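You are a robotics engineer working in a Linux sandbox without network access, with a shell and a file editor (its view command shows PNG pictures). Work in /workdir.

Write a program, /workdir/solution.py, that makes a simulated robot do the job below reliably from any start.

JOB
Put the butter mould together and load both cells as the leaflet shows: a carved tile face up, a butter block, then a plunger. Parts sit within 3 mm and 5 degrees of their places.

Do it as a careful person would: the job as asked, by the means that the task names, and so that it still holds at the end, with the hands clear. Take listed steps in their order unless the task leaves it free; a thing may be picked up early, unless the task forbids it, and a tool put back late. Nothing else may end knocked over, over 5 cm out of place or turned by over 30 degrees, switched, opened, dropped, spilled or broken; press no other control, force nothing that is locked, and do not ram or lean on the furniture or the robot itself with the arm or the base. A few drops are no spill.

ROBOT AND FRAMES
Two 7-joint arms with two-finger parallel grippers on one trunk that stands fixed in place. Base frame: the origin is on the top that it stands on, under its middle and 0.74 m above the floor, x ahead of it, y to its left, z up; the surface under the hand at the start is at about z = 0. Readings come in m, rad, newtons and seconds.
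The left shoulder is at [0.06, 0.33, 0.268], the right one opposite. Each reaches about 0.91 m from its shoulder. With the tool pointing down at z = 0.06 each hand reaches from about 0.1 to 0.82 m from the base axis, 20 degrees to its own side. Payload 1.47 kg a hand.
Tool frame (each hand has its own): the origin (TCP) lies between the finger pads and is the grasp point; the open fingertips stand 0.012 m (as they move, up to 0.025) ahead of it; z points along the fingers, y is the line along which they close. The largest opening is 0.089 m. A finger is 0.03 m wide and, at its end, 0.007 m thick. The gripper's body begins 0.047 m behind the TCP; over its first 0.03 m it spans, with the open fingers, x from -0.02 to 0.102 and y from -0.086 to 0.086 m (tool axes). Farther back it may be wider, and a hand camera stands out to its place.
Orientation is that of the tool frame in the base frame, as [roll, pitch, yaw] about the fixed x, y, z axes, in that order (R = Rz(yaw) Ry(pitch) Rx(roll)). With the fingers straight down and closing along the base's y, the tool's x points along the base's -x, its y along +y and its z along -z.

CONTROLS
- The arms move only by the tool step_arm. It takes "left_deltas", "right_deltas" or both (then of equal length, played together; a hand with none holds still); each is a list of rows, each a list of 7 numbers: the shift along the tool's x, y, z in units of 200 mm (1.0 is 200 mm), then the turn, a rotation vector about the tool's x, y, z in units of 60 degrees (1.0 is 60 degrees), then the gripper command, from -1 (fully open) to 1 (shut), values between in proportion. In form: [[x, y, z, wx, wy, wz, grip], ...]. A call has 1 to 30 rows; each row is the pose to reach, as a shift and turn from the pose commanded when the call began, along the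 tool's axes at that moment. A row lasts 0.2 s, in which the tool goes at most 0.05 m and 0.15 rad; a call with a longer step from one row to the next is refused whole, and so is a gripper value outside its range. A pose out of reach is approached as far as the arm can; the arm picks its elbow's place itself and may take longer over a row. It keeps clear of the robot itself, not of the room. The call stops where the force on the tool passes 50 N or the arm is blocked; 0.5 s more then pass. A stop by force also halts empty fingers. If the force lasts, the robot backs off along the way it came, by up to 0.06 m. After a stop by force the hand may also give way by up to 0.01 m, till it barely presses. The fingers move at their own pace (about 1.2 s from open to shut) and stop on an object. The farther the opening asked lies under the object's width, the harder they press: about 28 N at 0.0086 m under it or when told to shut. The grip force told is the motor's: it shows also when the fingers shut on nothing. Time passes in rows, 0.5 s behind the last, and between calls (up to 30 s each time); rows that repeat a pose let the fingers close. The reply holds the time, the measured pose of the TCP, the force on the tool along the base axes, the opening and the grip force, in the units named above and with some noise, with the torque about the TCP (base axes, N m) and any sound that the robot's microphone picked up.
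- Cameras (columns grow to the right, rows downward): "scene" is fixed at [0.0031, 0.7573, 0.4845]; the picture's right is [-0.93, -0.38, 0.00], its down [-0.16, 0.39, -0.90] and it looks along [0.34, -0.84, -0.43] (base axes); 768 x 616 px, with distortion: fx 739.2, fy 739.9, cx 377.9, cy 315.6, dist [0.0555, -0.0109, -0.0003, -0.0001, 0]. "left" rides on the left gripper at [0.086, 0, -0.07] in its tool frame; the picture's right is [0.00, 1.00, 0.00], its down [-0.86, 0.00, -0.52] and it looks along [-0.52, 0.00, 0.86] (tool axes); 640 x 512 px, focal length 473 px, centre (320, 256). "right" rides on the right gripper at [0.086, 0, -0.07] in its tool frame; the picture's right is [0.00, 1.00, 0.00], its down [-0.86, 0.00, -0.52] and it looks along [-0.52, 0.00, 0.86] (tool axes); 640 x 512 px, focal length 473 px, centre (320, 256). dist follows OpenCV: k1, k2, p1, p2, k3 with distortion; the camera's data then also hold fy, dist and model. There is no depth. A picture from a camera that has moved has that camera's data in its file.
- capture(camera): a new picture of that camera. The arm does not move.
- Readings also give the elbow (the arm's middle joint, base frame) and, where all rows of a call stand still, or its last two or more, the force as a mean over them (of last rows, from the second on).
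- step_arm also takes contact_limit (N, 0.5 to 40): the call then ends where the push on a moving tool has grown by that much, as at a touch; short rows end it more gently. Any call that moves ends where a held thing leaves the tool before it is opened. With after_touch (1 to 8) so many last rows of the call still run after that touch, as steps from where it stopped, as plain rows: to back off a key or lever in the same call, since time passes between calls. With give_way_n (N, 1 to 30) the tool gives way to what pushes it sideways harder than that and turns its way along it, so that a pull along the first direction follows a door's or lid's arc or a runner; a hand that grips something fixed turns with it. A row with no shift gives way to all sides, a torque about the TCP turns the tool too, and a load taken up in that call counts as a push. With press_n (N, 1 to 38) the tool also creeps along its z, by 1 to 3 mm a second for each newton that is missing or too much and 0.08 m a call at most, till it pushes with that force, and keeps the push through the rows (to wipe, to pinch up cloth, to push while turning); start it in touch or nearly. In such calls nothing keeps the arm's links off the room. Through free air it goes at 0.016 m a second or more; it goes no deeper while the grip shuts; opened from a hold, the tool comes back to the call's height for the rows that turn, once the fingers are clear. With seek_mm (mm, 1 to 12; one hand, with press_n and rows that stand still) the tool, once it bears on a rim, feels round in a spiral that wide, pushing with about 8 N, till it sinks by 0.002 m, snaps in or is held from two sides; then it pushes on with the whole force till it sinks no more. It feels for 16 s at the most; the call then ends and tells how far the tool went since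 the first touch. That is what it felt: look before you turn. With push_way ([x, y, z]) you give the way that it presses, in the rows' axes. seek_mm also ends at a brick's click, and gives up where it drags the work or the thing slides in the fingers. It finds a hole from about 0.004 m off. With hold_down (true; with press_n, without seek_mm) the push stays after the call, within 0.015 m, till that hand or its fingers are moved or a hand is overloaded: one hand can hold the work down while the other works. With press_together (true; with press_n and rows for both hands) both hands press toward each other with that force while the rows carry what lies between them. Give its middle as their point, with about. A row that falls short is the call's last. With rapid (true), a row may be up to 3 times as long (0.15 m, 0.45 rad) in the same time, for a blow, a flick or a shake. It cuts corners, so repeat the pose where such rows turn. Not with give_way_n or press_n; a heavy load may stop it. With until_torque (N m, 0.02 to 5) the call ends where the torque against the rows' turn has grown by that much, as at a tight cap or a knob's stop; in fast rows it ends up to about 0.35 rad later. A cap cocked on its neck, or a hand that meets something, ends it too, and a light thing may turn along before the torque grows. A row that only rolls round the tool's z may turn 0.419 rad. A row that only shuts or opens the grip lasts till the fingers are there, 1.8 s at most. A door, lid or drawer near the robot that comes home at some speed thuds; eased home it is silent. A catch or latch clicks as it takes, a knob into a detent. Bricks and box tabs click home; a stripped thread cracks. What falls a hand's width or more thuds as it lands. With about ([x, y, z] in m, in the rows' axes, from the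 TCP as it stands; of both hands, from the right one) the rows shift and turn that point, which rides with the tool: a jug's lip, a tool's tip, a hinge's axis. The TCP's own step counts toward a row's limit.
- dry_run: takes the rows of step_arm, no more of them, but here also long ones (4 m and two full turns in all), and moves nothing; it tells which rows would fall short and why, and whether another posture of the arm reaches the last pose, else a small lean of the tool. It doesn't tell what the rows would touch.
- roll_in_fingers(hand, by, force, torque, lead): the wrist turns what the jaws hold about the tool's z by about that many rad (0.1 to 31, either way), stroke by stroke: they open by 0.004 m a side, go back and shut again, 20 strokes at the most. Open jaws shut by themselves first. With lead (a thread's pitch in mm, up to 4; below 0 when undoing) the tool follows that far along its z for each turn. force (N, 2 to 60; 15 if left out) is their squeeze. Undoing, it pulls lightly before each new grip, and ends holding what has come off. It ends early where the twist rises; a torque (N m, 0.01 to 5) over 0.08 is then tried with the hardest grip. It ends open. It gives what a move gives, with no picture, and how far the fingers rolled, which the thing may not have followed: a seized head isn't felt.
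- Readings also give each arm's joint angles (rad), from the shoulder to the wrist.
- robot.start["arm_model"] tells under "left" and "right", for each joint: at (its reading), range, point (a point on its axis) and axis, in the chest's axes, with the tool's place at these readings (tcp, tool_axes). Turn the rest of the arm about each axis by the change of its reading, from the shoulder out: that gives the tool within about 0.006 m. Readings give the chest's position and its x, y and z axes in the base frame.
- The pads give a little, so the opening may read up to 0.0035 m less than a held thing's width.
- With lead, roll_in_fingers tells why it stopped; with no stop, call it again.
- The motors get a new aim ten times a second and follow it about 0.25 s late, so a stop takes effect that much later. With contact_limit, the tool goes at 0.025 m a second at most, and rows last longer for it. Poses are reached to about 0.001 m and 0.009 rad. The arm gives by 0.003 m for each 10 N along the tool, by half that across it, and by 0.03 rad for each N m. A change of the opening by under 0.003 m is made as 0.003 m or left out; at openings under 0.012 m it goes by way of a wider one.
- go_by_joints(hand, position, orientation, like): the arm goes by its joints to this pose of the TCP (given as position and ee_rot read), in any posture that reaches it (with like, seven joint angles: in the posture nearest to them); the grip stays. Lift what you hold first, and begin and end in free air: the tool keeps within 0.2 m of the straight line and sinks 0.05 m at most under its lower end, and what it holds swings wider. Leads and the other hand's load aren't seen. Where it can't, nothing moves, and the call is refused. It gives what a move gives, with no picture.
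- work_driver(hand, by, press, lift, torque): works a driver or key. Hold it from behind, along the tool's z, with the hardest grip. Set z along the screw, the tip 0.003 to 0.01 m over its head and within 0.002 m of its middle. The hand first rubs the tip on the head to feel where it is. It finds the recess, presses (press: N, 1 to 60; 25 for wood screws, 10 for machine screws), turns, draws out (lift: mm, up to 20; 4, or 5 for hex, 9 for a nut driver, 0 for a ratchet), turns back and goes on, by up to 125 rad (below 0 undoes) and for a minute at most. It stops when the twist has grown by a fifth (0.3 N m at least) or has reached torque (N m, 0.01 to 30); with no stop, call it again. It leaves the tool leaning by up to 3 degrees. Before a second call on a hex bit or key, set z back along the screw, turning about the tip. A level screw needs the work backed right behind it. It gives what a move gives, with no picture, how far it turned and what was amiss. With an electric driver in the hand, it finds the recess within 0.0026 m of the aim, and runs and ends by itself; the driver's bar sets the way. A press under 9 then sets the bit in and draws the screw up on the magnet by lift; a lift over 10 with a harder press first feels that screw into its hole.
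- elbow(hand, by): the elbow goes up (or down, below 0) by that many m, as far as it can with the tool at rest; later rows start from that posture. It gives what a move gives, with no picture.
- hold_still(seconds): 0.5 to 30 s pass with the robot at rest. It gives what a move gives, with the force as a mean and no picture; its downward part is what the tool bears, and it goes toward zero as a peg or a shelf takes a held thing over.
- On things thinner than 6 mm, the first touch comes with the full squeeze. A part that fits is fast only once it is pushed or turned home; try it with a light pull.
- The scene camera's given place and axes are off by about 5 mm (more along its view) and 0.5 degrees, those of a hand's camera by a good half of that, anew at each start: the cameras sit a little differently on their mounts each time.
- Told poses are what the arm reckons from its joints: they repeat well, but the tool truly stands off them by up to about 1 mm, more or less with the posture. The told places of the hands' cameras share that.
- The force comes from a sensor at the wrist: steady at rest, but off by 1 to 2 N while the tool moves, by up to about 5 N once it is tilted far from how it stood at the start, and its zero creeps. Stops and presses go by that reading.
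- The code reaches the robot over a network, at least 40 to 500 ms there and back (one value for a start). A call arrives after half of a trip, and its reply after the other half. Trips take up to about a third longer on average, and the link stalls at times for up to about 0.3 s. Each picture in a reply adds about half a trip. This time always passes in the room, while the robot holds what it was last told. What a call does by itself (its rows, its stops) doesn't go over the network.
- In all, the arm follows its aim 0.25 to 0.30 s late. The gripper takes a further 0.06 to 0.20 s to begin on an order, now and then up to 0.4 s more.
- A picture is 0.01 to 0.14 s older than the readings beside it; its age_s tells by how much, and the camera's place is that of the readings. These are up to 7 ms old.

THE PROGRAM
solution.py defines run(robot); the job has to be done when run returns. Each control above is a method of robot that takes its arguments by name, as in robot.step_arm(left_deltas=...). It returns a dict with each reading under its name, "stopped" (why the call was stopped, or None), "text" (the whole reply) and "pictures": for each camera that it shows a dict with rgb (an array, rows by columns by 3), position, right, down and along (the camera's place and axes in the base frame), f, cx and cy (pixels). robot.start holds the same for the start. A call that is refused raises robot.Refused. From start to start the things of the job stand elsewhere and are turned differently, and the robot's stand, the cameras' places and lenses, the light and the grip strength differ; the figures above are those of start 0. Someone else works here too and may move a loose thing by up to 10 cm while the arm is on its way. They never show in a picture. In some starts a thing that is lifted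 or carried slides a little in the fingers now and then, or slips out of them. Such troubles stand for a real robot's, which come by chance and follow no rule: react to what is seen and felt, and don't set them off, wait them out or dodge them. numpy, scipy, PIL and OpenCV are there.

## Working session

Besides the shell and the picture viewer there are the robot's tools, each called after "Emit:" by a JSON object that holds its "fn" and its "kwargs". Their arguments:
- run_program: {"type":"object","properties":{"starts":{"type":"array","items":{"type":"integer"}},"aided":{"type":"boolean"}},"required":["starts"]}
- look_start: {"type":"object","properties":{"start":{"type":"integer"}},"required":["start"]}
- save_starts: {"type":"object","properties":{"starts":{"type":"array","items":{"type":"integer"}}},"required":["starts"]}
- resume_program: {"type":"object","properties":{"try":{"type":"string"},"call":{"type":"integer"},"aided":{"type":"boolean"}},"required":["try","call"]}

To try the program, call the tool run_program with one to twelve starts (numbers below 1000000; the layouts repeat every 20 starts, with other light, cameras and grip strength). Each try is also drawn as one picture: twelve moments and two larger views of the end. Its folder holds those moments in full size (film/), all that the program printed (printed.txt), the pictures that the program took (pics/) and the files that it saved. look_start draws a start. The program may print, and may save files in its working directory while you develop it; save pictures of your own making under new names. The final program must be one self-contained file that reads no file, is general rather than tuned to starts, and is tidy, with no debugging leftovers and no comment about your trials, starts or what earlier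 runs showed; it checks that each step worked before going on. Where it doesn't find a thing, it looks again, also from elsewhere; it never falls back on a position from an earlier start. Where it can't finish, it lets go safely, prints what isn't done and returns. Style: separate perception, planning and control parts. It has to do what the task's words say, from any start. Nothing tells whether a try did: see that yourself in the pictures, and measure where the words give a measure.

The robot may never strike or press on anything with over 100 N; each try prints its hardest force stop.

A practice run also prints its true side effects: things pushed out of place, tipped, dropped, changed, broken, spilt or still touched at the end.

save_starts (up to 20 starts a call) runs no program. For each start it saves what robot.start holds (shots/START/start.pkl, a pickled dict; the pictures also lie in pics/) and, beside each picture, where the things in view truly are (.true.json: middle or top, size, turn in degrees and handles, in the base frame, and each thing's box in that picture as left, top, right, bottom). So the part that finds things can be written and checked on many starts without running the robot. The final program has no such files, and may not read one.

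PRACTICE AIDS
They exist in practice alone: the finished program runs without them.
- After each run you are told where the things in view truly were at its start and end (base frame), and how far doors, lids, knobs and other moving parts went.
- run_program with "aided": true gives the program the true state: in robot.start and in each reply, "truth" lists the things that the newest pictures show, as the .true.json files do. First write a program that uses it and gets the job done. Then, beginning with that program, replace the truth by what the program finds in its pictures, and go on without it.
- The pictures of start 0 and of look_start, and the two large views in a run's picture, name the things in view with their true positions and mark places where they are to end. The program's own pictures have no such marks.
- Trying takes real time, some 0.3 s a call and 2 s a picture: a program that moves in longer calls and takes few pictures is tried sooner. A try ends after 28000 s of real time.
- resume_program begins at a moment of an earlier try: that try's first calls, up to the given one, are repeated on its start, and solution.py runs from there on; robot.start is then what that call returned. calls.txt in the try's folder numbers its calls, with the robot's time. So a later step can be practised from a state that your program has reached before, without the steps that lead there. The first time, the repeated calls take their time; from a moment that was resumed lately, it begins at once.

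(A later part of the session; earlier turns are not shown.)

View /workdir/tmp/m1.png

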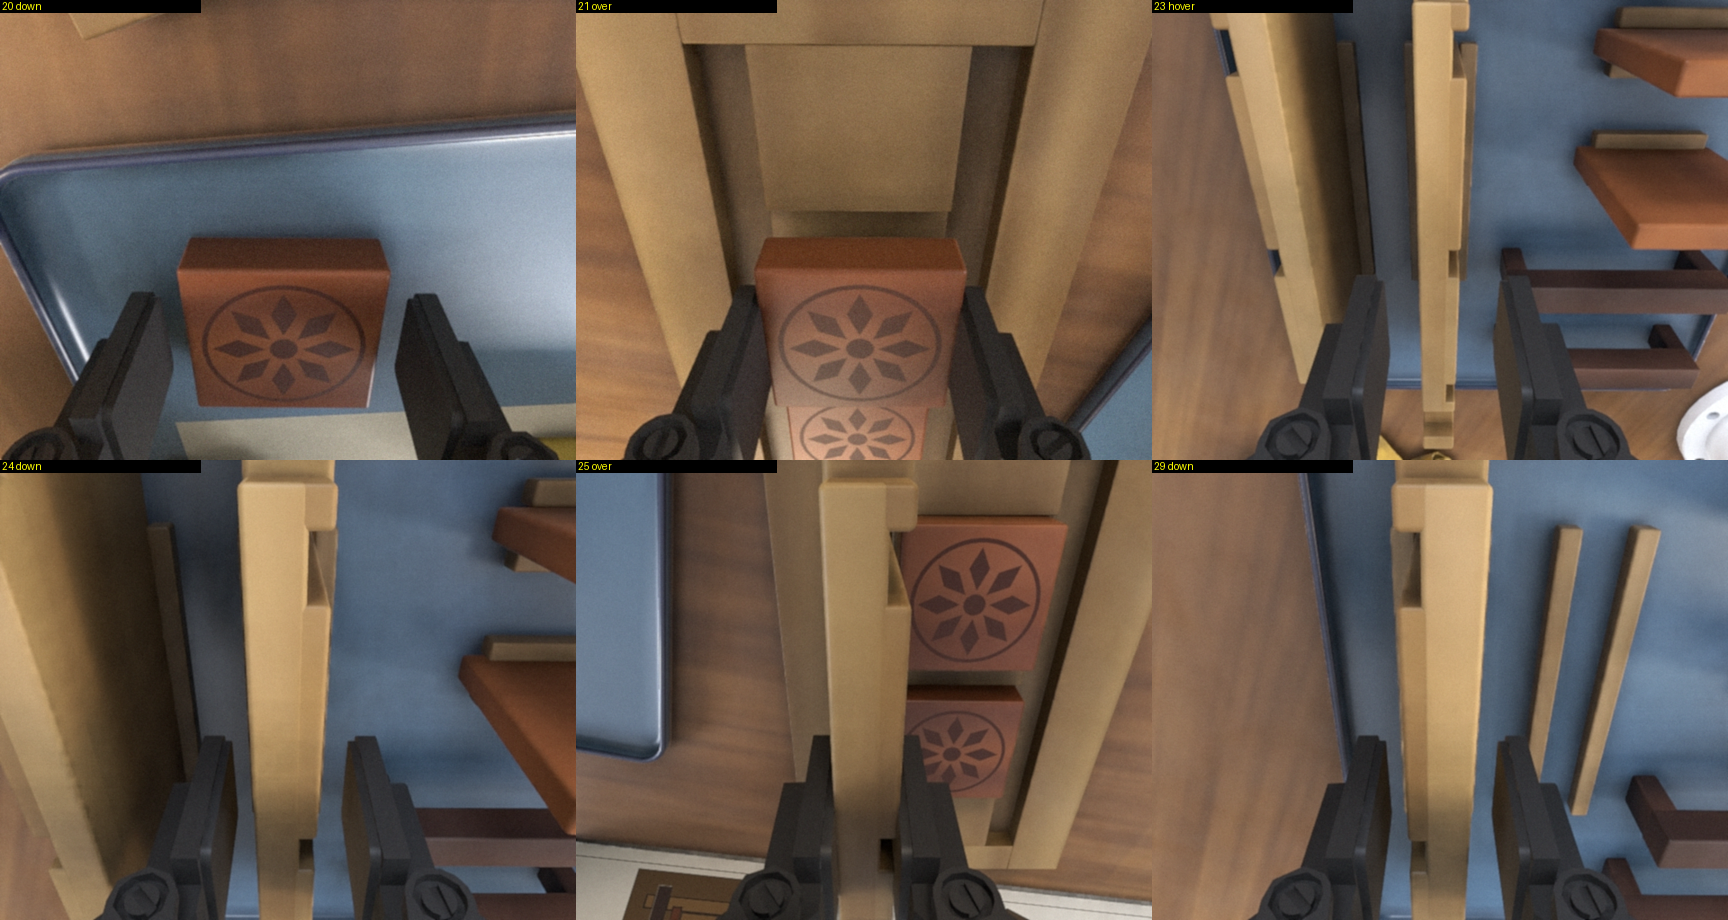

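```bash
cd /workdir; ls; ls runs; wc -l src/*; cat src/10_geometry.py src/20_kit.py
```

```text
data
pics
runs
shots
solution.py
src
start0
tmp
002_start12
003_start0
004_start0
005_start0
006_start0
007_start25
007_start36
008_start14
008_start15
008_start17
008_start19
008_start31
008_start43
008_start62
008_start9
009_start0
  114 src/10_geometry.py
   83 src/20_kit.py
  285 src/30_perception.py
  109 src/40_planning.py
  120 src/50_control.py
  193 src/60_job.py
  904 total
"""Assembles the butter mould in the leaflet's order and loads both of its cells.

Sections: geometry, the kit, perception, planning, control, the job.
Lengths are in mm, angles in rad, poses are 4 x 4 matrices in the base frame.
"""
import itertools

import cv2
import numpy as np
from scipy import ndimage
from scipy.spatial.transform import Rotation

rad = np.radians


# ------------------------------------------------------------------ geometry

def make_pose(position=(0, 0, 0), rotation=None):
    pose = np.eye(4)
    pose[:3, 3] = position
    if rotation is not None:
        pose[:3, :3] = rotation
    return pose


def shift(x=0.0, y=0.0, z=0.0):
    return make_pose((x, y, z))


def turn(x=0.0, y=0.0, z=0.0):
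    return make_pose(rotation=Rotation.from_rotvec([x, y, z]).as_matrix())


def from_twist(twist):
    return shift(*twist[:3]) @ turn(*twist[3:])


def to_twist(pose):
    return np.r_[pose[:3, 3], Rotation.from_matrix(pose[:3, :3]).as_rotvec()]


def inverse(pose):
    return make_pose(-pose[:3, :3].T @ pose[:3, 3], pose[:3, :3].T)


def apply(pose, points):
    return points @ pose[:3, :3].T + pose[:3, 3]


def wrap(angle, period=2 * np.pi):
    return (angle + period / 2) % period - period / 2


def yaw_of(pose):
    return np.arctan2(pose[1, 0], pose[0, 0])


def tilt_of(pose):
    return np.arccos(np.clip(pose[2, 2], -1, 1))


def box(x, y, z):
    """Low and high corner of a box; a single number stands for a span about zero."""
    spans = [sorted(s) if np.ndim(s) else (-s, s) for s in (x, y, z)]
    return np.array(spans, float).T


def rays_hit(origin, points, boxes, margin):
    """Tells for each point whether a box, grown by the margin, lies between it and the origin."""
    way = (origin - points)[:, None, :]
    way = np.where(np.abs(way) < 1e-9, 1e-9, way)
    a = (boxes[:, 0] - margin - points[:, None, :]) / way
    b = (boxes[:, 1] + margin - points[:, None, :]) / way
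    enter, leave = np.minimum(a, b).max(2), np.maximum(a, b).min(2)
    return ((enter < leave) & (leave > 0) & (enter < 1)).any(1)


def outer_edges(boxes, inset):
    """The convex edges of a union of boxes as pairs of end points, moved inward by the inset."""
    cuts = [np.unique(boxes[:, :, k]) for k in range(3)]
    middles = np.stack(np.meshgrid(*[(c[1:] + c[:-1]) / 2 for c in cuts], indexing="ij"), -1)
    inside = (middles[..., None, :] > boxes[:, 0]) & (middles[..., None, :] < boxes[:, 1])
    filled = np.pad(inside.all(-1).any(-1), 1).astype(int)
    edges = []
    for k in range(3):
        i, j = [a for a in range(3) if a != k]
        cells = filled.transpose(i, j, k)
        around = {(-1, -1): cells[:-1, :-1], (1, -1): cells[1:, :-1],
                  (-1, 1): cells[:-1, 1:], (1, 1): cells[1:, 1:]}
        alone = sum(around.values()) == 1
        for (di, dj), solid in around.items():
            convex = solid * alone
            for a, b in zip(*np.nonzero(convex.any(2))):
                for run_ends in np.flatnonzero(np.diff(convex[a, b])).reshape(-1, 2):
                    ends = np.zeros((2, 3))
                    ends[:, i], ends[:, j] = cuts[i][a] + di * inset, cuts[j][b] + dj * inset
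                    ends[:, k] = cuts[k][run_ends]
                    edges.append(ends)
    return edges


def box_distance(points, boxes):
    """Signed distance from each point to the nearest of the boxes."""
    outside = np.maximum(boxes[:, 0] - points[:, None], points[:, None] - boxes[:, 1])
    return (np.linalg.norm(np.maximum(outside, 0), axis=2) + np.minimum(outside.max(2), 0)).min(1)


def fill_boxes(boxes, spacing):
    """A grid of points through each of the boxes, corners included."""
    grids = []
    for low, high in boxes:
        lines = [np.linspace(a, b, int(np.ceil((b - a) / spacing)) + 1) for a, b in zip(low, high)]
        grids.append(np.stack(np.meshgrid(*lines), -1).reshape(-1, 3))
    return np.vstack(grids)


# ------------------------------------------------------------------- the kit

class Shape:
    """A part as boxes about the middle of its underside, with short pieces of its edges."""

    def __init__(self, name, boxes, symmetry, colour, rounding=0.5, knob=(), spacing=4.0):
        self.name, self.symmetry, self.colour = name, symmetry, np.array(colour)
        self.inset = 0.3 * rounding
        self.boxes = np.array(list(boxes) + list(knob))
        self.low, self.high = self.boxes[:, 0].min(0), self.boxes[:, 1].max(0)
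        self.centre = (self.low + self.high) / 2
        self.body = fill_boxes(self.boxes, 8.0)
        points, spans, edge_of = [], [], []
        for edge, (a, b) in enumerate(outer_edges(np.array(boxes), self.inset)):
            length = np.linalg.norm(b - a)
            way, usable = (b - a) / length, length - 2 * (0.3 + rounding)
            count = max(1, round(usable / spacing))
            for k in range(count):
                points.append((a + b) / 2 + way * usable * ((k + 0.5) / count - 0.5))
                spans.append(way * usable / count / 2)
                edge_of.append(edge)
        self.points, self.spans, self.edge_of = np.array(points), np.array(spans), np.array(edge_of)
        self.inner = fill_boxes(np.array(boxes) + [[2.0], [-2.0]], 6.0)
        self.radius = np.linalg.norm(self.high - self.low) / 2

    def resting(self, rest, position, yaw):
        """The pose in which the part, turned to a rest, stands with its middle over the position."""
        turned = turn(z=yaw) @ rest @ shift(*-self.centre)
        return shift(*position) @ shift(z=-apply(turned, self.body)[:, 2].min()) @ turned


def mirrored(boxes, axis):
    boxes = np.array(boxes)
    other = boxes.copy()
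    other[:, :, axis] = -boxes[:, ::-1, axis]
    return [*boxes, *other]


BASE = Shape("base", [box(125, 70, (0, 20)), box(106, 27.5, (0, 26)), box(5.8, 27.5, (0, 30)),
                      *mirrored([box(125, (42.5, 70), (0, 30))], 1),
                      *mirrored([box((106, 125), 70, (0, 30)), box((60.2, 106), 27.5, (0, 30))], 0)],
             np.pi, (0.18, 0.28), rounding=0.0, spacing=5.0)
WALL = Shape("long wall", [box(105, (-7, 3), (0, 68)), box(78.2, (-7, 3), (0, 76)),
                           *mirrored([box((5.7, 60.3), 7, (0, 76)), box((71.7, 78.2), 7, (0, 76)),
                                      box((71.7, 105), 7, (0, 68)), box((96, 105), 7, (0, 76))], 0)],
             2 * np.pi, (0.17, 0.28))
BOARD = Shape("cross board", [box(31, 5, (0, 74))], np.pi, (0.39, 0.28), rounding=0.7)
YOKE = Shape("yoke", [box(53.5, 8, (22, 36)), *mirrored([box((43.2, 53.5), 8, (0, 36))], 0)],
             np.pi, (0.18, 0.02))
TILE = Shape("carved tile", [box(26, 26, (0, 16))], np.pi / 2, (0.37, 0.14))
BUTTER = Shape("butter block", [box(25, 25, (0, 40))], np.pi / 2, (0.12, 0.57), rounding=3.0)
PLUNGER = Shape("plunger", [box(26, 26, (0, 12))], np.pi / 2, (0.21, 0.28), rounding=0.8,
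                knob=[box(9, 9, (12, 35)), box(14, 14, (35, 52))])
KIT = {BASE: 1, TILE: 2, WALL: 2, BOARD: 3, YOKE: 2, BUTTER: 2, PLUNGER: 2}
TRAY_FLOOR = 4.0


class Thing:
    """One part of the kit and where it was last seen."""

    def __init__(self, shape, pose):
        self.shape, self.pose = shape, pose

    @property
    def centre(self):
        return apply(self.pose, self.shape.centre)


FULL_OPENING = 88.7


def fingertip_reach(opening):
    """How far the fingertips stand ahead of the TCP; they swing on 55 mm links."""
    return np.sqrt(55.0 ** 2 - (opening / 2 - 8.9) ** 2) - 30.0


def finger_boxes(opening):
    tip, inner = fingertip_reach(opening), opening / 2
    return np.array(mirrored([box(15.5, (inner, inner + 7), (tip - 17, tip)),
                              box(15.5, (inner, inner + 12), (tip - 40, tip - 17)),
                              box(18, (inner, inner + 20), (tip - 55, tip - 40))], 1))
```

```bash
cd /workdir; cat src/30_perception.py
```

```text
# ---------------------------------------------------------------- perception

def camera_pose(data):
    axes = np.array([data["right"], data["down"], data["along"]], float).T
    return make_pose(1000 * np.array(data["position"]), Rotation.from_matrix(axes).as_matrix())


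def chroma(rgb):
    """Hue-like and saturation-like coordinates that do not change with brightness."""
    logs = np.log(rgb + 8.0)
    return np.stack([logs[..., 0] - logs[..., 1], logs[..., 1] - logs[..., 2]], -1)


class Camera:
    """A hand's camera: its place on the tool as told, and as calibrated."""

    def __init__(self, data, tool):
        self.told_mount = inverse(tool) @ camera_pose(data)
        self.mount = self.told_mount


class Picture:
    """One picture of a hand's camera, with the pose and opening of the hand that took it."""

    def __init__(self, data, camera, opening):
        self.camera, self.opening = camera, opening
        self.tool = camera_pose(data) @ inverse(camera.told_mount)
        self.focal = data["f"]
        self.centre = np.array([data["cx"], data["cy"]]) - 0.5
        self.image = cv2.GaussianBlur(np.asarray(data["rgb"], np.float32), (0, 0), 0.7)
        self.size = np.array(self.image.shape[1::-1])

    @property
    def pose(self):
        return self.tool @ self.camera.mount

    def project(self, points):
        seen = apply(inverse(self.pose), points)
        return seen[..., :2] / np.maximum(seen[..., 2:], 1.0) * self.focal + self.centre

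    def on_plane(self, pixels, height):
        rays = np.c_[(pixels - self.centre) / self.focal, np.ones(len(pixels))] @ self.pose[:3, :3].T
        eye = self.pose[:3, 3]
        return eye + rays * ((height - eye[2]) / np.minimum(rays[:, 2], -0.3))[:, None]

    def sample(self, pixels, image=None, interpolation=cv2.INTER_LINEAR):
        grid = np.ascontiguousarray(pixels, np.float32).reshape(len(pixels), -1, 2)
        values = cv2.remap(self.image if image is None else image, grid, None, interpolation,
                           borderMode=cv2.BORDER_REPLICATE)
        return values.reshape(*pixels.shape[:-1], -1)

    def shows(self, points, others=()):
        """Which points lie in the frame and are hidden neither by the fingers nor by the other things."""
        pixels = self.project(points)
        clear = ((pixels > 6) & (pixels < self.size - 7)).all(1)
        screens = [(self.tool, finger_boxes(self.opening), 1.0)]
        screens += [(other.pose, other.shape.boxes, 0.5) for other in others]
        for pose, boxes, margin in screens:
            if clear.any():
                local = inverse(pose)
                clear[clear] = ~rays_hit(apply(local, self.pose[:3, 3]), apply(local, points[clear]), boxes, margin)
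        return clear

    def visible_edges(self, shape, pose, others):
        """The edge pieces in sight, without those that stand on something, where shade blurs them."""
        points = apply(pose, shape.points)
        clear = self.shows(points, others)
        eye = apply(inverse(pose), self.pose[:3, 3])
        clear &= ~rays_hit(eye, shape.points, shape.boxes, -shape.inset - 0.05)
        clear &= points[:, 2] > TRAY_FLOOR + 3
        return np.flatnonzero(clear)

    def find_edges(self, points, spans, reach):
        """For each edge piece, the likeliest step in colour across it: offset, normal and contrast."""
        pixels = self.project(points)
        along = self.project(points + spans) - pixels
        normals = along[:, ::-1] * [-1, 1] / (np.linalg.norm(along, axis=1, keepdims=True) + 1e-9)
        offsets = np.arange(-reach - 1, reach + 1.01, 0.5)
        grid = (pixels[:, None, None] + normals[:, None, None] * offsets[:, None, None]
                + along[:, None, None] * np.linspace(-0.85, 0.85, 7)[:, None])
        profiles = self.sample(grid, interpolation=cv2.INTER_CUBIC).mean(2)
        steps = np.linalg.norm(profiles[:, 2:] - profiles[:, :-2], axis=2)
        before, here, after, offsets = steps[:, :-2], steps[:, 1:-1], steps[:, 2:], offsets[2:-2]
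        merit = (here > before) * (here >= after) * np.minimum(here, 20) * np.exp(-(offsets / reach) ** 2)
        best = np.arange(len(points)), merit.argmax(1)
        before, here, after = before[best], here[best], after[best]
        found = offsets[best[1]] + 0.25 * (before - after) / np.minimum(before - 2 * here + after, -1e-6)
        return np.clip(found, -reach, reach), normals, here * (merit[best] > 0)

    def colour_of(self, shape, pose, others=()):
        """The median colour where the picture shows the thing, or None."""
        points = apply(pose, shape.inner)
        points = points[points[:, 2] > points[:, 2].max() - 1.5]
        points = points[self.shows(points, others)]
        return np.median(self.sample(self.project(points)), 0) if len(points) > 3 else None


class Fit:
    """A fitted pose; support is the share of its edges in sight that the pictures bear out."""

    def __init__(self, pose, support=0.0, count=0):
        self.pose, self.support, self.count = pose, support, count


def fit_pose(pictures, shape, pose, others, frame, spread, reaches=(5, 3, 2, 2), prior=None, calibrate=False):
    """Fits a shape's edges to the pictures.

    The pose may leave the prior by about spread, a twist in the axes of frame.
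    With calibrate, the mount of the pictures' camera is fitted along with it.
    """
    prior = pose if prior is None else prior
    camera, local = pictures[0].camera, inverse(frame)
    mount_spread = np.r_[[3.0] * 3, [rad(0.35)] * 3] if calibrate else np.full(6, 1e-9)
    stiffness = 1 / np.r_[spread, mount_spread] ** 2
    for reach in reaches:
        rows, offsets, contrasts, weights, tolerances = [], [], [], [], []
        for picture in pictures:
            index = picture.visible_edges(shape, pose, others)
            if len(index) == 0:
                continue
            points = apply(pose, shape.points[index])
            offset, normal, contrast = picture.find_edges(points, shape.spans[index] @ pose[:3, :3].T, reach)
            seen = apply(inverse(picture.pose), points)
            scale = picture.focal / seen[:, 2]
            pull = scale[:, None] * np.c_[normal, -(normal * seen[:, :2]).sum(1) / seen[:, 2]]
            turned = pull @ (local @ picture.pose)[:3, :3].T
            rows.append(np.c_[turned, np.cross(apply(local, points), turned), -pull, -np.cross(seen, pull)])
            shared = np.bincount(shape.edge_of[index])[shape.edge_of[index]]
            blur = np.hypot(0.2, scale * (0.05 + 0.3 * shape.inset))
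            weights.append(np.clip((contrast - 2) / 10, 0, 1) / (0.16 + shared * blur ** 2))
            offsets.append(offset), contrasts.append(contrast), tolerances.append(0.5 + 2 * blur)
        if sum(map(len, offsets)) < 6:
            return Fit(pose)
        rows, offsets, contrasts, weights, tolerances = map(
            np.concatenate, (rows, offsets, contrasts, weights, tolerances))
        away = np.r_[to_twist(local @ pose @ inverse(prior) @ frame), np.zeros(6)]
        if calibrate:
            away[6:] = to_twist(inverse(camera.told_mount) @ camera.mount)
        step = np.zeros(12)
        for width in (reach, reach / 2, reach / 4, reach / 4):
            misses = (offsets - rows @ step) / np.maximum(width, 0.6 * tolerances)
            trust = weights / (1 + misses ** 2) ** 2
            step = np.linalg.solve(rows.T @ (rows * trust[:, None]) + np.diag(stiffness),
                                   rows.T @ (trust * offsets) - stiffness * away)
        pose = frame @ from_twist(step[:6]) @ local @ pose
        if calibrate:
            camera.mount = camera.mount @ from_twist(step[6:])
    agrees = np.abs(offsets - rows @ step) < tolerances
    return Fit(pose, float(np.mean(agrees * np.clip((contrasts - 2) / 5, 0, 1))), len(offsets))


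def fit_resting(pictures, shape, pose, others, play=8.0, **options):
    """Fits a thing that stands on something level: it may have slid and turned, but hardly tilted."""
    spread = [play, play, 2.0, rad(0.05), rad(0.05), rad(play)]
    return fit_pose(pictures, shape, pose, others, shift(*apply(pose, shape.centre)), spread, **options)


def colour_match(shape, rgb):
    return np.exp(-((chroma(rgb) - shape.colour) ** 2).sum(-1) / (2 * 0.11 ** 2))


def edge_field(image, faint):
    """Edge directions as doubled angles, so that light-to-dark and dark-to-light agree."""
    gx, gy = (cv2.Sobel(image, cv2.CV_32F, dx, 1 - dx, scale=0.125) for dx in (1, 0))
    xx, xy, yy = (gx * gx).sum(2), (gx * gy).sum(2), (gy * gy).sum(2)
    return np.dstack([xx - yy, 2 * xy]) / (xx + yy + faint ** 2)[..., None]


def sweep_plane(picture, shape, rest, floor, most, cell=1.5):
    """Poses at which the outline and colour of a resting shape's top face show in the picture."""
    model = shape.resting(rest, (0, 0, floor), 0.0)
    points, spans = apply(model, shape.points), shape.spans @ model[:3, :3].T
    height = points[np.abs(spans[:, 2]) < 1e-6, 2].max()
    top = (points[:, 2] > height - 1) & (np.abs(spans[:, 2]) < 1e-6)
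    points, lengthwise = points[top, :2], np.abs(spans[top, 0]) > 1e-6
    every = max(1, len(points) // 45)
    points, lengthwise = points[::every], lengthwise[::every]
    face = apply(model, shape.inner)
    face = face[np.abs(face[:, 2] - height + 2) < 1.5, :2]
    face = face[np.linspace(0, len(face) - 1, 15).astype(int)]

    corners = picture.on_plane(np.array([[0, 0], [1, 0], [0, 1], [1, 1]]) * picture.size, height)[:, :2]
    low = np.maximum(corners.min(0), picture.pose[:2, 3] - 380)
    high = np.minimum(corners.max(0), picture.pose[:2, 3] + 380)
    xs, ys = np.meshgrid(np.arange(low[0], high[0], cell), np.arange(low[1], high[1], cell))
    pixels = picture.project(np.dstack([xs, ys, np.full_like(xs, height)]))
    framed = ((pixels > 2) & (pixels < picture.size - 3)).all(2)
    plan = picture.sample(pixels)
    margin = int(shape.radius / cell) + 2
    field = cv2.GaussianBlur(edge_field(plan, 3.0), (0, 0), 0.8) * framed[..., None]
    field = np.pad(field, [(margin, margin), (margin, margin), (0, 0)])
    colour = np.pad(colour_match(shape, plan) * framed, margin).astype(np.float32)

    def gather(image, offsets, signs):
        total = np.zeros(xs.shape, np.float32)
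        for (i, j), sign in zip(np.rint(offsets / cell).astype(int) + margin, signs):
            (np.add if sign else np.subtract)(total, image[j:j + xs.shape[0], i:i + xs.shape[1]], out=total)
        return total / len(offsets)

    best, best_yaw = np.zeros(xs.shape), np.zeros(xs.shape)
    period = shape.symmetry if rest[2, 2] > 0.99 else np.pi
    for yaw in np.arange(0, min(period, np.pi), min(4.0 / shape.radius, rad(5))):
        spin = turn(z=yaw)[:2, :2].T
        across = field @ np.float32([np.cos(2 * yaw), np.sin(2 * yaw)])
        score = gather(across, points @ spin, ~lengthwise) * gather(colour, face @ spin, np.ones(len(face)))
        best_yaw[score > best] = yaw
        best = np.maximum(best, score)
    peaks = np.argwhere((best == ndimage.maximum_filter(best, 9)) & (best > 0.15))
    peaks = sorted(map(tuple, peaks), key=lambda p: -best[p])[:most]
    flips = (0, np.pi) if period > np.pi or rest[2, 2] < 0.99 else (0,)
    return [shape.resting(rest, (xs[p], ys[p], floor), best_yaw[p] + flip) for p in peaks for flip in flips]


def overlap(a, b):
    """How deep two things reach into each other."""
    if np.linalg.norm(a.centre - b.centre) > a.shape.radius + b.shape.radius:
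        return 0.0
    return max(-box_distance(apply(inverse(two.pose) @ one.pose, one.shape.inner), two.shape.boxes).min()
               for one, two in ((a, b), (b, a)))


def likeness(pictures, shape, fit, others):
    """How well a fit's edges and colour are borne out, from 0 to 1."""
    colours = [picture.colour_of(shape, fit.pose, others) for picture in pictures]
    matches = [colour_match(shape, colour) for colour in colours if colour is not None]
    if not matches or fit.count < 0.2 * len(shape.points):
        return 0.0
    return fit.support * max(matches) ** 0.25


def detect(pictures, shape, known, count, rests=(np.eye(4),), floor=TRAY_FLOOR / 2):
    """Up to count things of a shape that the pictures show apart from the known things, best first."""
    found = []
    for picture, rest in itertools.product(pictures, rests):
        for pose in sweep_plane(picture, shape, rest, floor, 2 * count + 2):
            if any(overlap(Thing(shape, pose), other) > 1.5 for other in known):
                continue
            fit = fit_resting([picture], shape, pose, known, reaches=(4, 2.5, 2))
            if likeness([picture], shape, fit, known) > 0.5:
                fit = fit_resting(pictures, shape, fit.pose, known, reaches=(3, 2, 2))
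                found.append((likeness(pictures, shape, fit, known), Thing(shape, fit.pose)))
    things = []
    for score, thing in sorted(found, key=lambda entry: -entry[0]):
        thing.score = score  #DBG
        if score > 0.6 and len(things) < count and all(overlap(thing, other) <= 0 for other in things):
            things.append(thing)
    return things


def calibrate(pictures, base):
    """Finds a camera's true mount from pictures of the base; gives the base's pose, or None."""
    camera = pictures[0].camera
    camera.mount = camera.told_mount
    rows, places = [], []
    for picture in pictures:
        for thing in detect([picture], base.shape, [], 1, floor=0.0):
            rows.append(np.c_[np.eye(3)[:, :2], -picture.pose[:3, :3]])
            places.append(thing.pose[:3, 3])
            yaw = yaw_of(thing.pose)
    if len(rows) < 3:
        return None
    solution = np.linalg.lstsq(np.vstack(rows), np.concatenate(places), rcond=None)[0]
    camera.mount = camera.mount @ shift(*solution[2:])
    pose = shift(*solution[:2]) @ turn(z=yaw)
    spread = [5, 5, 0.3, rad(0.03), rad(0.03), rad(3)]
    fit = fit_pose(pictures, base.shape, pose, [], pose, spread, (6, 4, 3, 2, 2, 2), calibrate=True)
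    print('calibrated', (to_twist(inverse(camera.told_mount) @ camera.mount) * [1, 1, 1, 57.3, 57.3, 57.3]).round(2), round(fit.support, 2), fit.pose[:3, 3].round(1))  #DBG
    if fit.support < 0.8:
        camera.mount = camera.told_mount
        return None
    return fit.pose


def fit_held(picture, shape, in_hand, others):
    """Where a held part is in the tool's frame: the pads fix it in all but their own plane."""
    pads = picture.tool @ shift(z=fingertip_reach(picture.opening) - 8)
    pose = picture.tool @ in_hand
    roll, yaw = (rad(1), rad(3)) if shape is PLUNGER else (rad(0.15), rad(0.5))
    firm = fit_pose([picture], shape, pose, others, pads, [0.7, 0.7, 0.5, roll, rad(0.2), yaw], (9, 6, 4, 3, 3))
    loose = fit_pose([picture], shape, firm.pose, others, pads, [8, 0.7, 8, roll, rad(8), yaw], (9, 6, 4, 3, 3), prior=pose)
    for name, f in (('firm', firm), ('loose', loose)):  #DBG
        print('   held', name, (to_twist(inverse(pads) @ f.pose @ inverse(pose) @ pads) * [1, 1, 1, 57.3, 57.3, 57.3]).round(2), round(f.support, 2), f.count)  #DBG
    return Fit(inverse(picture.tool) @ firm.pose, firm.support, firm.count)
```

```bash
cd /workdir; cat src/40_planning.py src/50_control.py
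```

```text
# ------------------------------------------------------------------ planning

FINGERS_DOWN = turn(y=np.pi)


def hand_pose(position, heading, lean=0.0):
    """The hand pointing down, its camera looking toward the heading, its fingers leaning that way."""
    return shift(*position) @ turn(z=heading) @ turn(y=-lean) @ FINGERS_DOWN


def heading_of(pose):
    return np.arctan2(-pose[0, 1], pose[1, 1])


def viewpoint(camera, target, distance, heading, slant):
    """The hand's pose from which its camera sees the target at that distance and slant."""
    along = camera.mount[:3, 2]
    hand = hand_pose((0, 0, 0), heading, slant - np.arctan2(-along[0], along[2]))
    return shift(*(np.asarray(target) - apply(hand @ camera.mount, np.array([0, 0, distance])))) @ hand


class Handling:
    """How a kind of part is gripped and fitted.

    depth: how far below its top the fingertips reach; width: its thickness there;
    gap: air between part and open finger when picking and when letting go;
    entry: height above its place at which it first meets the mould; play: room along x and y there.
    """

    def __init__(self, side, depth, width, gaps, entry, play, squeeze=10.0):
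        self.side, self.depth, self.width, self.gaps = side, depth, width, gaps
        self.entry, self.play, self.squeeze = entry, np.array(play), squeeze


HANDLING = {
    TILE: Handling("right", depth=9, width=52, gaps=(7, 5), entry=4, play=(1.2, 1.5)),
    WALL: Handling("left", depth=27, width=14, gaps=(8, 6), entry=10, play=(1.0, 0.5)),
    BOARD: Handling("left", depth=22, width=10, gaps=(9, 6), entry=66, play=(1.0, 0.7)),
    YOKE: Handling("left", depth=10, width=16, gaps=(8, 0.7), entry=30, play=(1.2, 0.8)),
    BUTTER: Handling("right", depth=9, width=50, gaps=(7, 4), entry=62, play=(2.0, 2.0), squeeze=2.0),
    PLUNGER: Handling("right", depth=15, width=28, gaps=(8, 6), entry=22, play=(1.5, 1.5)),
}


def leaflet_steps():
    """The leaflet's steps in order: each kind of part with its places in the frame of the mould's base."""
    across = turn(z=np.pi / 2)
    return [(TILE, [shift(x, 0, 26) for x in (-33, 33)]),
            (WALL, [shift(0, -35, 20), shift(0, 35, 20) @ turn(z=np.pi)]),
            (BOARD, [shift(x, 0, 30) @ across for x in (0, -66, 66)]),
            (YOKE, [shift(x, 0, 66) @ across for x in (-87.1, 87.1)]),
            (BUTTER, [shift(x, 0, 42) for x in (-33, 33)]),
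            (PLUNGER, [shift(x, 0, 82) for x in (-33, 33)])]


def hand_points(opening):
    body = [box((-20, 102), 86, (-77, -47)), box((-40, 125), 60, (-130, -77))]
    return np.vstack([fill_boxes(finger_boxes(opening), 6.0), fill_boxes(body, 14.0)])


def clearance(hand, opening, things):
    points = apply(hand, hand_points(opening))
    return min([points[:, 2].min()] + [box_distance(apply(inverse(t.pose), points), t.shape.boxes).min() for t in things])


def top_of(thing):
    return apply(thing.pose, thing.shape.body)[:, 2].max()


def height_to_pass(start, goal, reach, things):
    """The highest top within reach of the straight way between two positions."""
    way = np.linspace(start[:2], goal[:2], 25)
    tops = [12.0]
    for thing in things:
        body = apply(thing.pose, thing.shape.body)
        if np.linalg.norm(body[::3, None, :2] - way, axis=2).min() < reach:
            tops.append(body[:, 2].max())
    return max(tops)


def wrist_strain(arm, pose):
    wrist = arm.wrist_for(pose)
    return 4 * max(0, rad(35) - wrist) + 0.3 * abs(wrist - rad(100)) + 3 * max(0, wrist - rad(290))


def grasp_in_part(shape, quarter_turns):
    handling = HANDLING[shape]
    height = shape.high[2] - handling.depth + fingertip_reach(handling.width)
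    return hand_pose((0, 0, height), quarter_turns * np.pi / 2)


def seatings(shape, place, in_hand):
    """The poses that equal a place by the part's symmetry and leave the fingers closing along its y."""
    poses = [place @ turn(z=angle) for angle in np.arange(0, 2 * np.pi - 0.1, shape.symmetry)]
    return [pose for pose in poses if abs((inverse(place) @ pose @ inverse(in_hand))[1, 1]) > 0.7]


def choose_grasp(arm, thing, place, others):
    """The grasp, in the part's frame, with room for the fingers and the easiest wrist at both ends."""
    shape, handling = thing.shape, HANDLING[thing.shape]
    options = []
    for quarter_turns in range(0, 4, 1 if shape.symmetry < np.pi else 2):
        grasp = grasp_in_part(shape, quarter_turns)
        room = clearance(thing.pose @ grasp, handling.width + 2 * handling.gaps[0], others)
        at_place = min(wrist_strain(arm, pose @ grasp) for pose in seatings(shape, place, inverse(grasp)))
        options.append((wrist_strain(arm, thing.pose @ grasp) + at_place + 2 * max(0, 4 - room), grasp))
    return min(options, key=lambda option: option[0])[1]


# ------------------------------------------------------------------- control

class Arm:
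    """Moves one hand. Rows count from the commanded pose, so an estimate of that is kept."""

    STEP, SWING, ROWS = 40.0, 0.13, 30

    def __init__(self, robot, side):
        self.robot, self.side = robot, side
        self.sign = 1 if side == "left" else -1
        self.shoulder = np.array([60.0, 330.0 * self.sign])
        self.reading = robot.start
        self.aim, self.aim_weight = self.pose, 1
        self.opening_asked = FULL_OPENING
        self.camera = Camera(robot.start["pictures"][side], self.pose)

    @property
    def pose(self):
        rotation = Rotation.from_euler("xyz", self.reading[self.side + "_ee_rot"]).as_matrix()
        return make_pose(1000 * np.array(self.reading[self.side + "_position"]), rotation)

    @property
    def opening(self):
        return 1000 * self.reading[self.side + "_grip_width"]

    @property
    def force(self):
        return np.array(self.reading[self.side + "_contact_force"])

    def azimuth(self, position):
        way = np.asarray(position)[:2] - self.shoulder
        return np.arctan2(way[1], way[0])

    def wrist_for(self, pose):
        """Turn of the wrist that a pose needs: 0 to 2 pi between the last joint's two stops."""
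        return (self.sign * (heading_of(pose) - self.azimuth(pose[:3, 3])) + rad(15)) % (2 * np.pi) - rad(15)

    def wrist_now(self):
        joint = self.reading[self.side + "_joint angles"][6] + np.pi
        return joint + wrap(self.wrist_for(self.pose) - joint)

    def play(self, poses, **options):
        """Goes through the poses, one a row; tells why it was stopped, or None."""
        grip = float(np.clip(1 - 2 * self.opening_asked / FULL_OPENING, -1, 1))
        for first in range(0, len(poses), self.ROWS):
            chunk = poses[first:first + self.ROWS]
            twists = [to_twist(inverse(self.aim) @ pose) for pose in chunk]
            rows = [[*(t[:3] / 200).tolist(), *(t[3:] / rad(60)).tolist(), grip] for t in twists]
            self.reading = self.robot.step_arm(**{self.side + "_deltas": rows}, **options)
            if self.reading["stopped"]:
                print('   stopped:', self.reading["stopped"], self.pose[:3, 3].round(1), self.force, round(self.opening, 1))  #DBG
                self.aim, self.aim_weight = self.pose, 0
                return self.reading["stopped"]
            self.aim = chunk[-1]
        return None

    def line(self, goal, step=None, wrist=None):
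        """Poses along the straight way to the goal; the wrist keeps between its stops."""
        start = self.aim
        swing = wrap(heading_of(goal) - heading_of(start))
        if wrist is not None:
            rough = (self.sign * (wrist - self.wrist_now())
                     + self.azimuth(goal[:3, 3]) - self.azimuth(start[:3, 3]))
            swing = rough + wrap(swing - rough)
        lean = Rotation.from_matrix((inverse(turn(z=swing) @ start) @ goal)[:3, :3]).as_rotvec()
        way = goal[:3, 3] - start[:3, 3]
        count = int(max(np.linalg.norm(way) / (step or self.STEP),
                        (abs(swing) + np.linalg.norm(lean)) / self.SWING)) + 1
        return [make_pose(start[:3, 3] + s * way, (turn(z=s * swing) @ start @ turn(*(s * lean)))[:3, :3])
                for s in np.arange(1, count + 1) / count]

    def move(self, goal, step=None, wrist=None):
        """A move through free air; tells whether the goal was reached."""
        for _ in range(2):
            poses = self.line(goal, step, wrist)
            for first in range(0, len(poses), 18):
                last = [goal] if first + 18 >= len(poses) else []
                if self.play(poses[first:first + 18] + last):
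                    return False
            miss = to_twist(inverse(self.aim) @ self.pose)
            if np.linalg.norm(miss[:3]) < 3 and np.linalg.norm(miss[3:]) < rad(1.5):
                self.aim_weight = min(self.aim_weight + 1, 6)
                self.aim = self.aim @ from_twist(miss / self.aim_weight)
                return True
            print('short', self.side, goal[:3, 3].round(), miss.round(2), self.reading[self.side + "_joint angles"])  #DBG
            self.aim, self.aim_weight = self.pose, 0
        return False

    def travel(self, goal):
        return self.move(goal, wrist=self.wrist_for(goal))

    def rise_to(self, height, step=None):
        return self.aim[2, 3] >= height or self.move(shift(z=height - self.aim[2, 3]) @ self.aim, step)

    def feel(self, goal, step, limit):
        """Goes straight toward the goal in short rows; tells whether it met something."""
        return self.play(self.line(goal, step), contact_limit=limit) is not None

    def settle(self, goal, misfit):
        """Comes at the goal anew until the misfit is under 1, as each approach ends a little differently."""
        self.move(goal)
        for attempt in range(14):
            if misfit(self.pose) < 1 + 0.06 * attempt:
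                break
            way = 2.4 * attempt
            aside = shift(2 * np.cos(way), 2 * np.sin(way), 2) @ goal @ turn(z=rad(1.1) * np.cos(1.7 * way))
            self.play([aside])
            self.move(goal)
        print('   settled', attempt, round(misfit(self.pose), 2))  #DBG

    def set_opening(self, opening):
        self.opening_asked = opening
        self.play([self.aim] * 2)

    def picture(self):
        data = self.robot.capture(camera=self.side)
        DBG.picture(self, data)  #DBG
        return Picture(data["pictures"][self.side], self.camera, self.opening)
```

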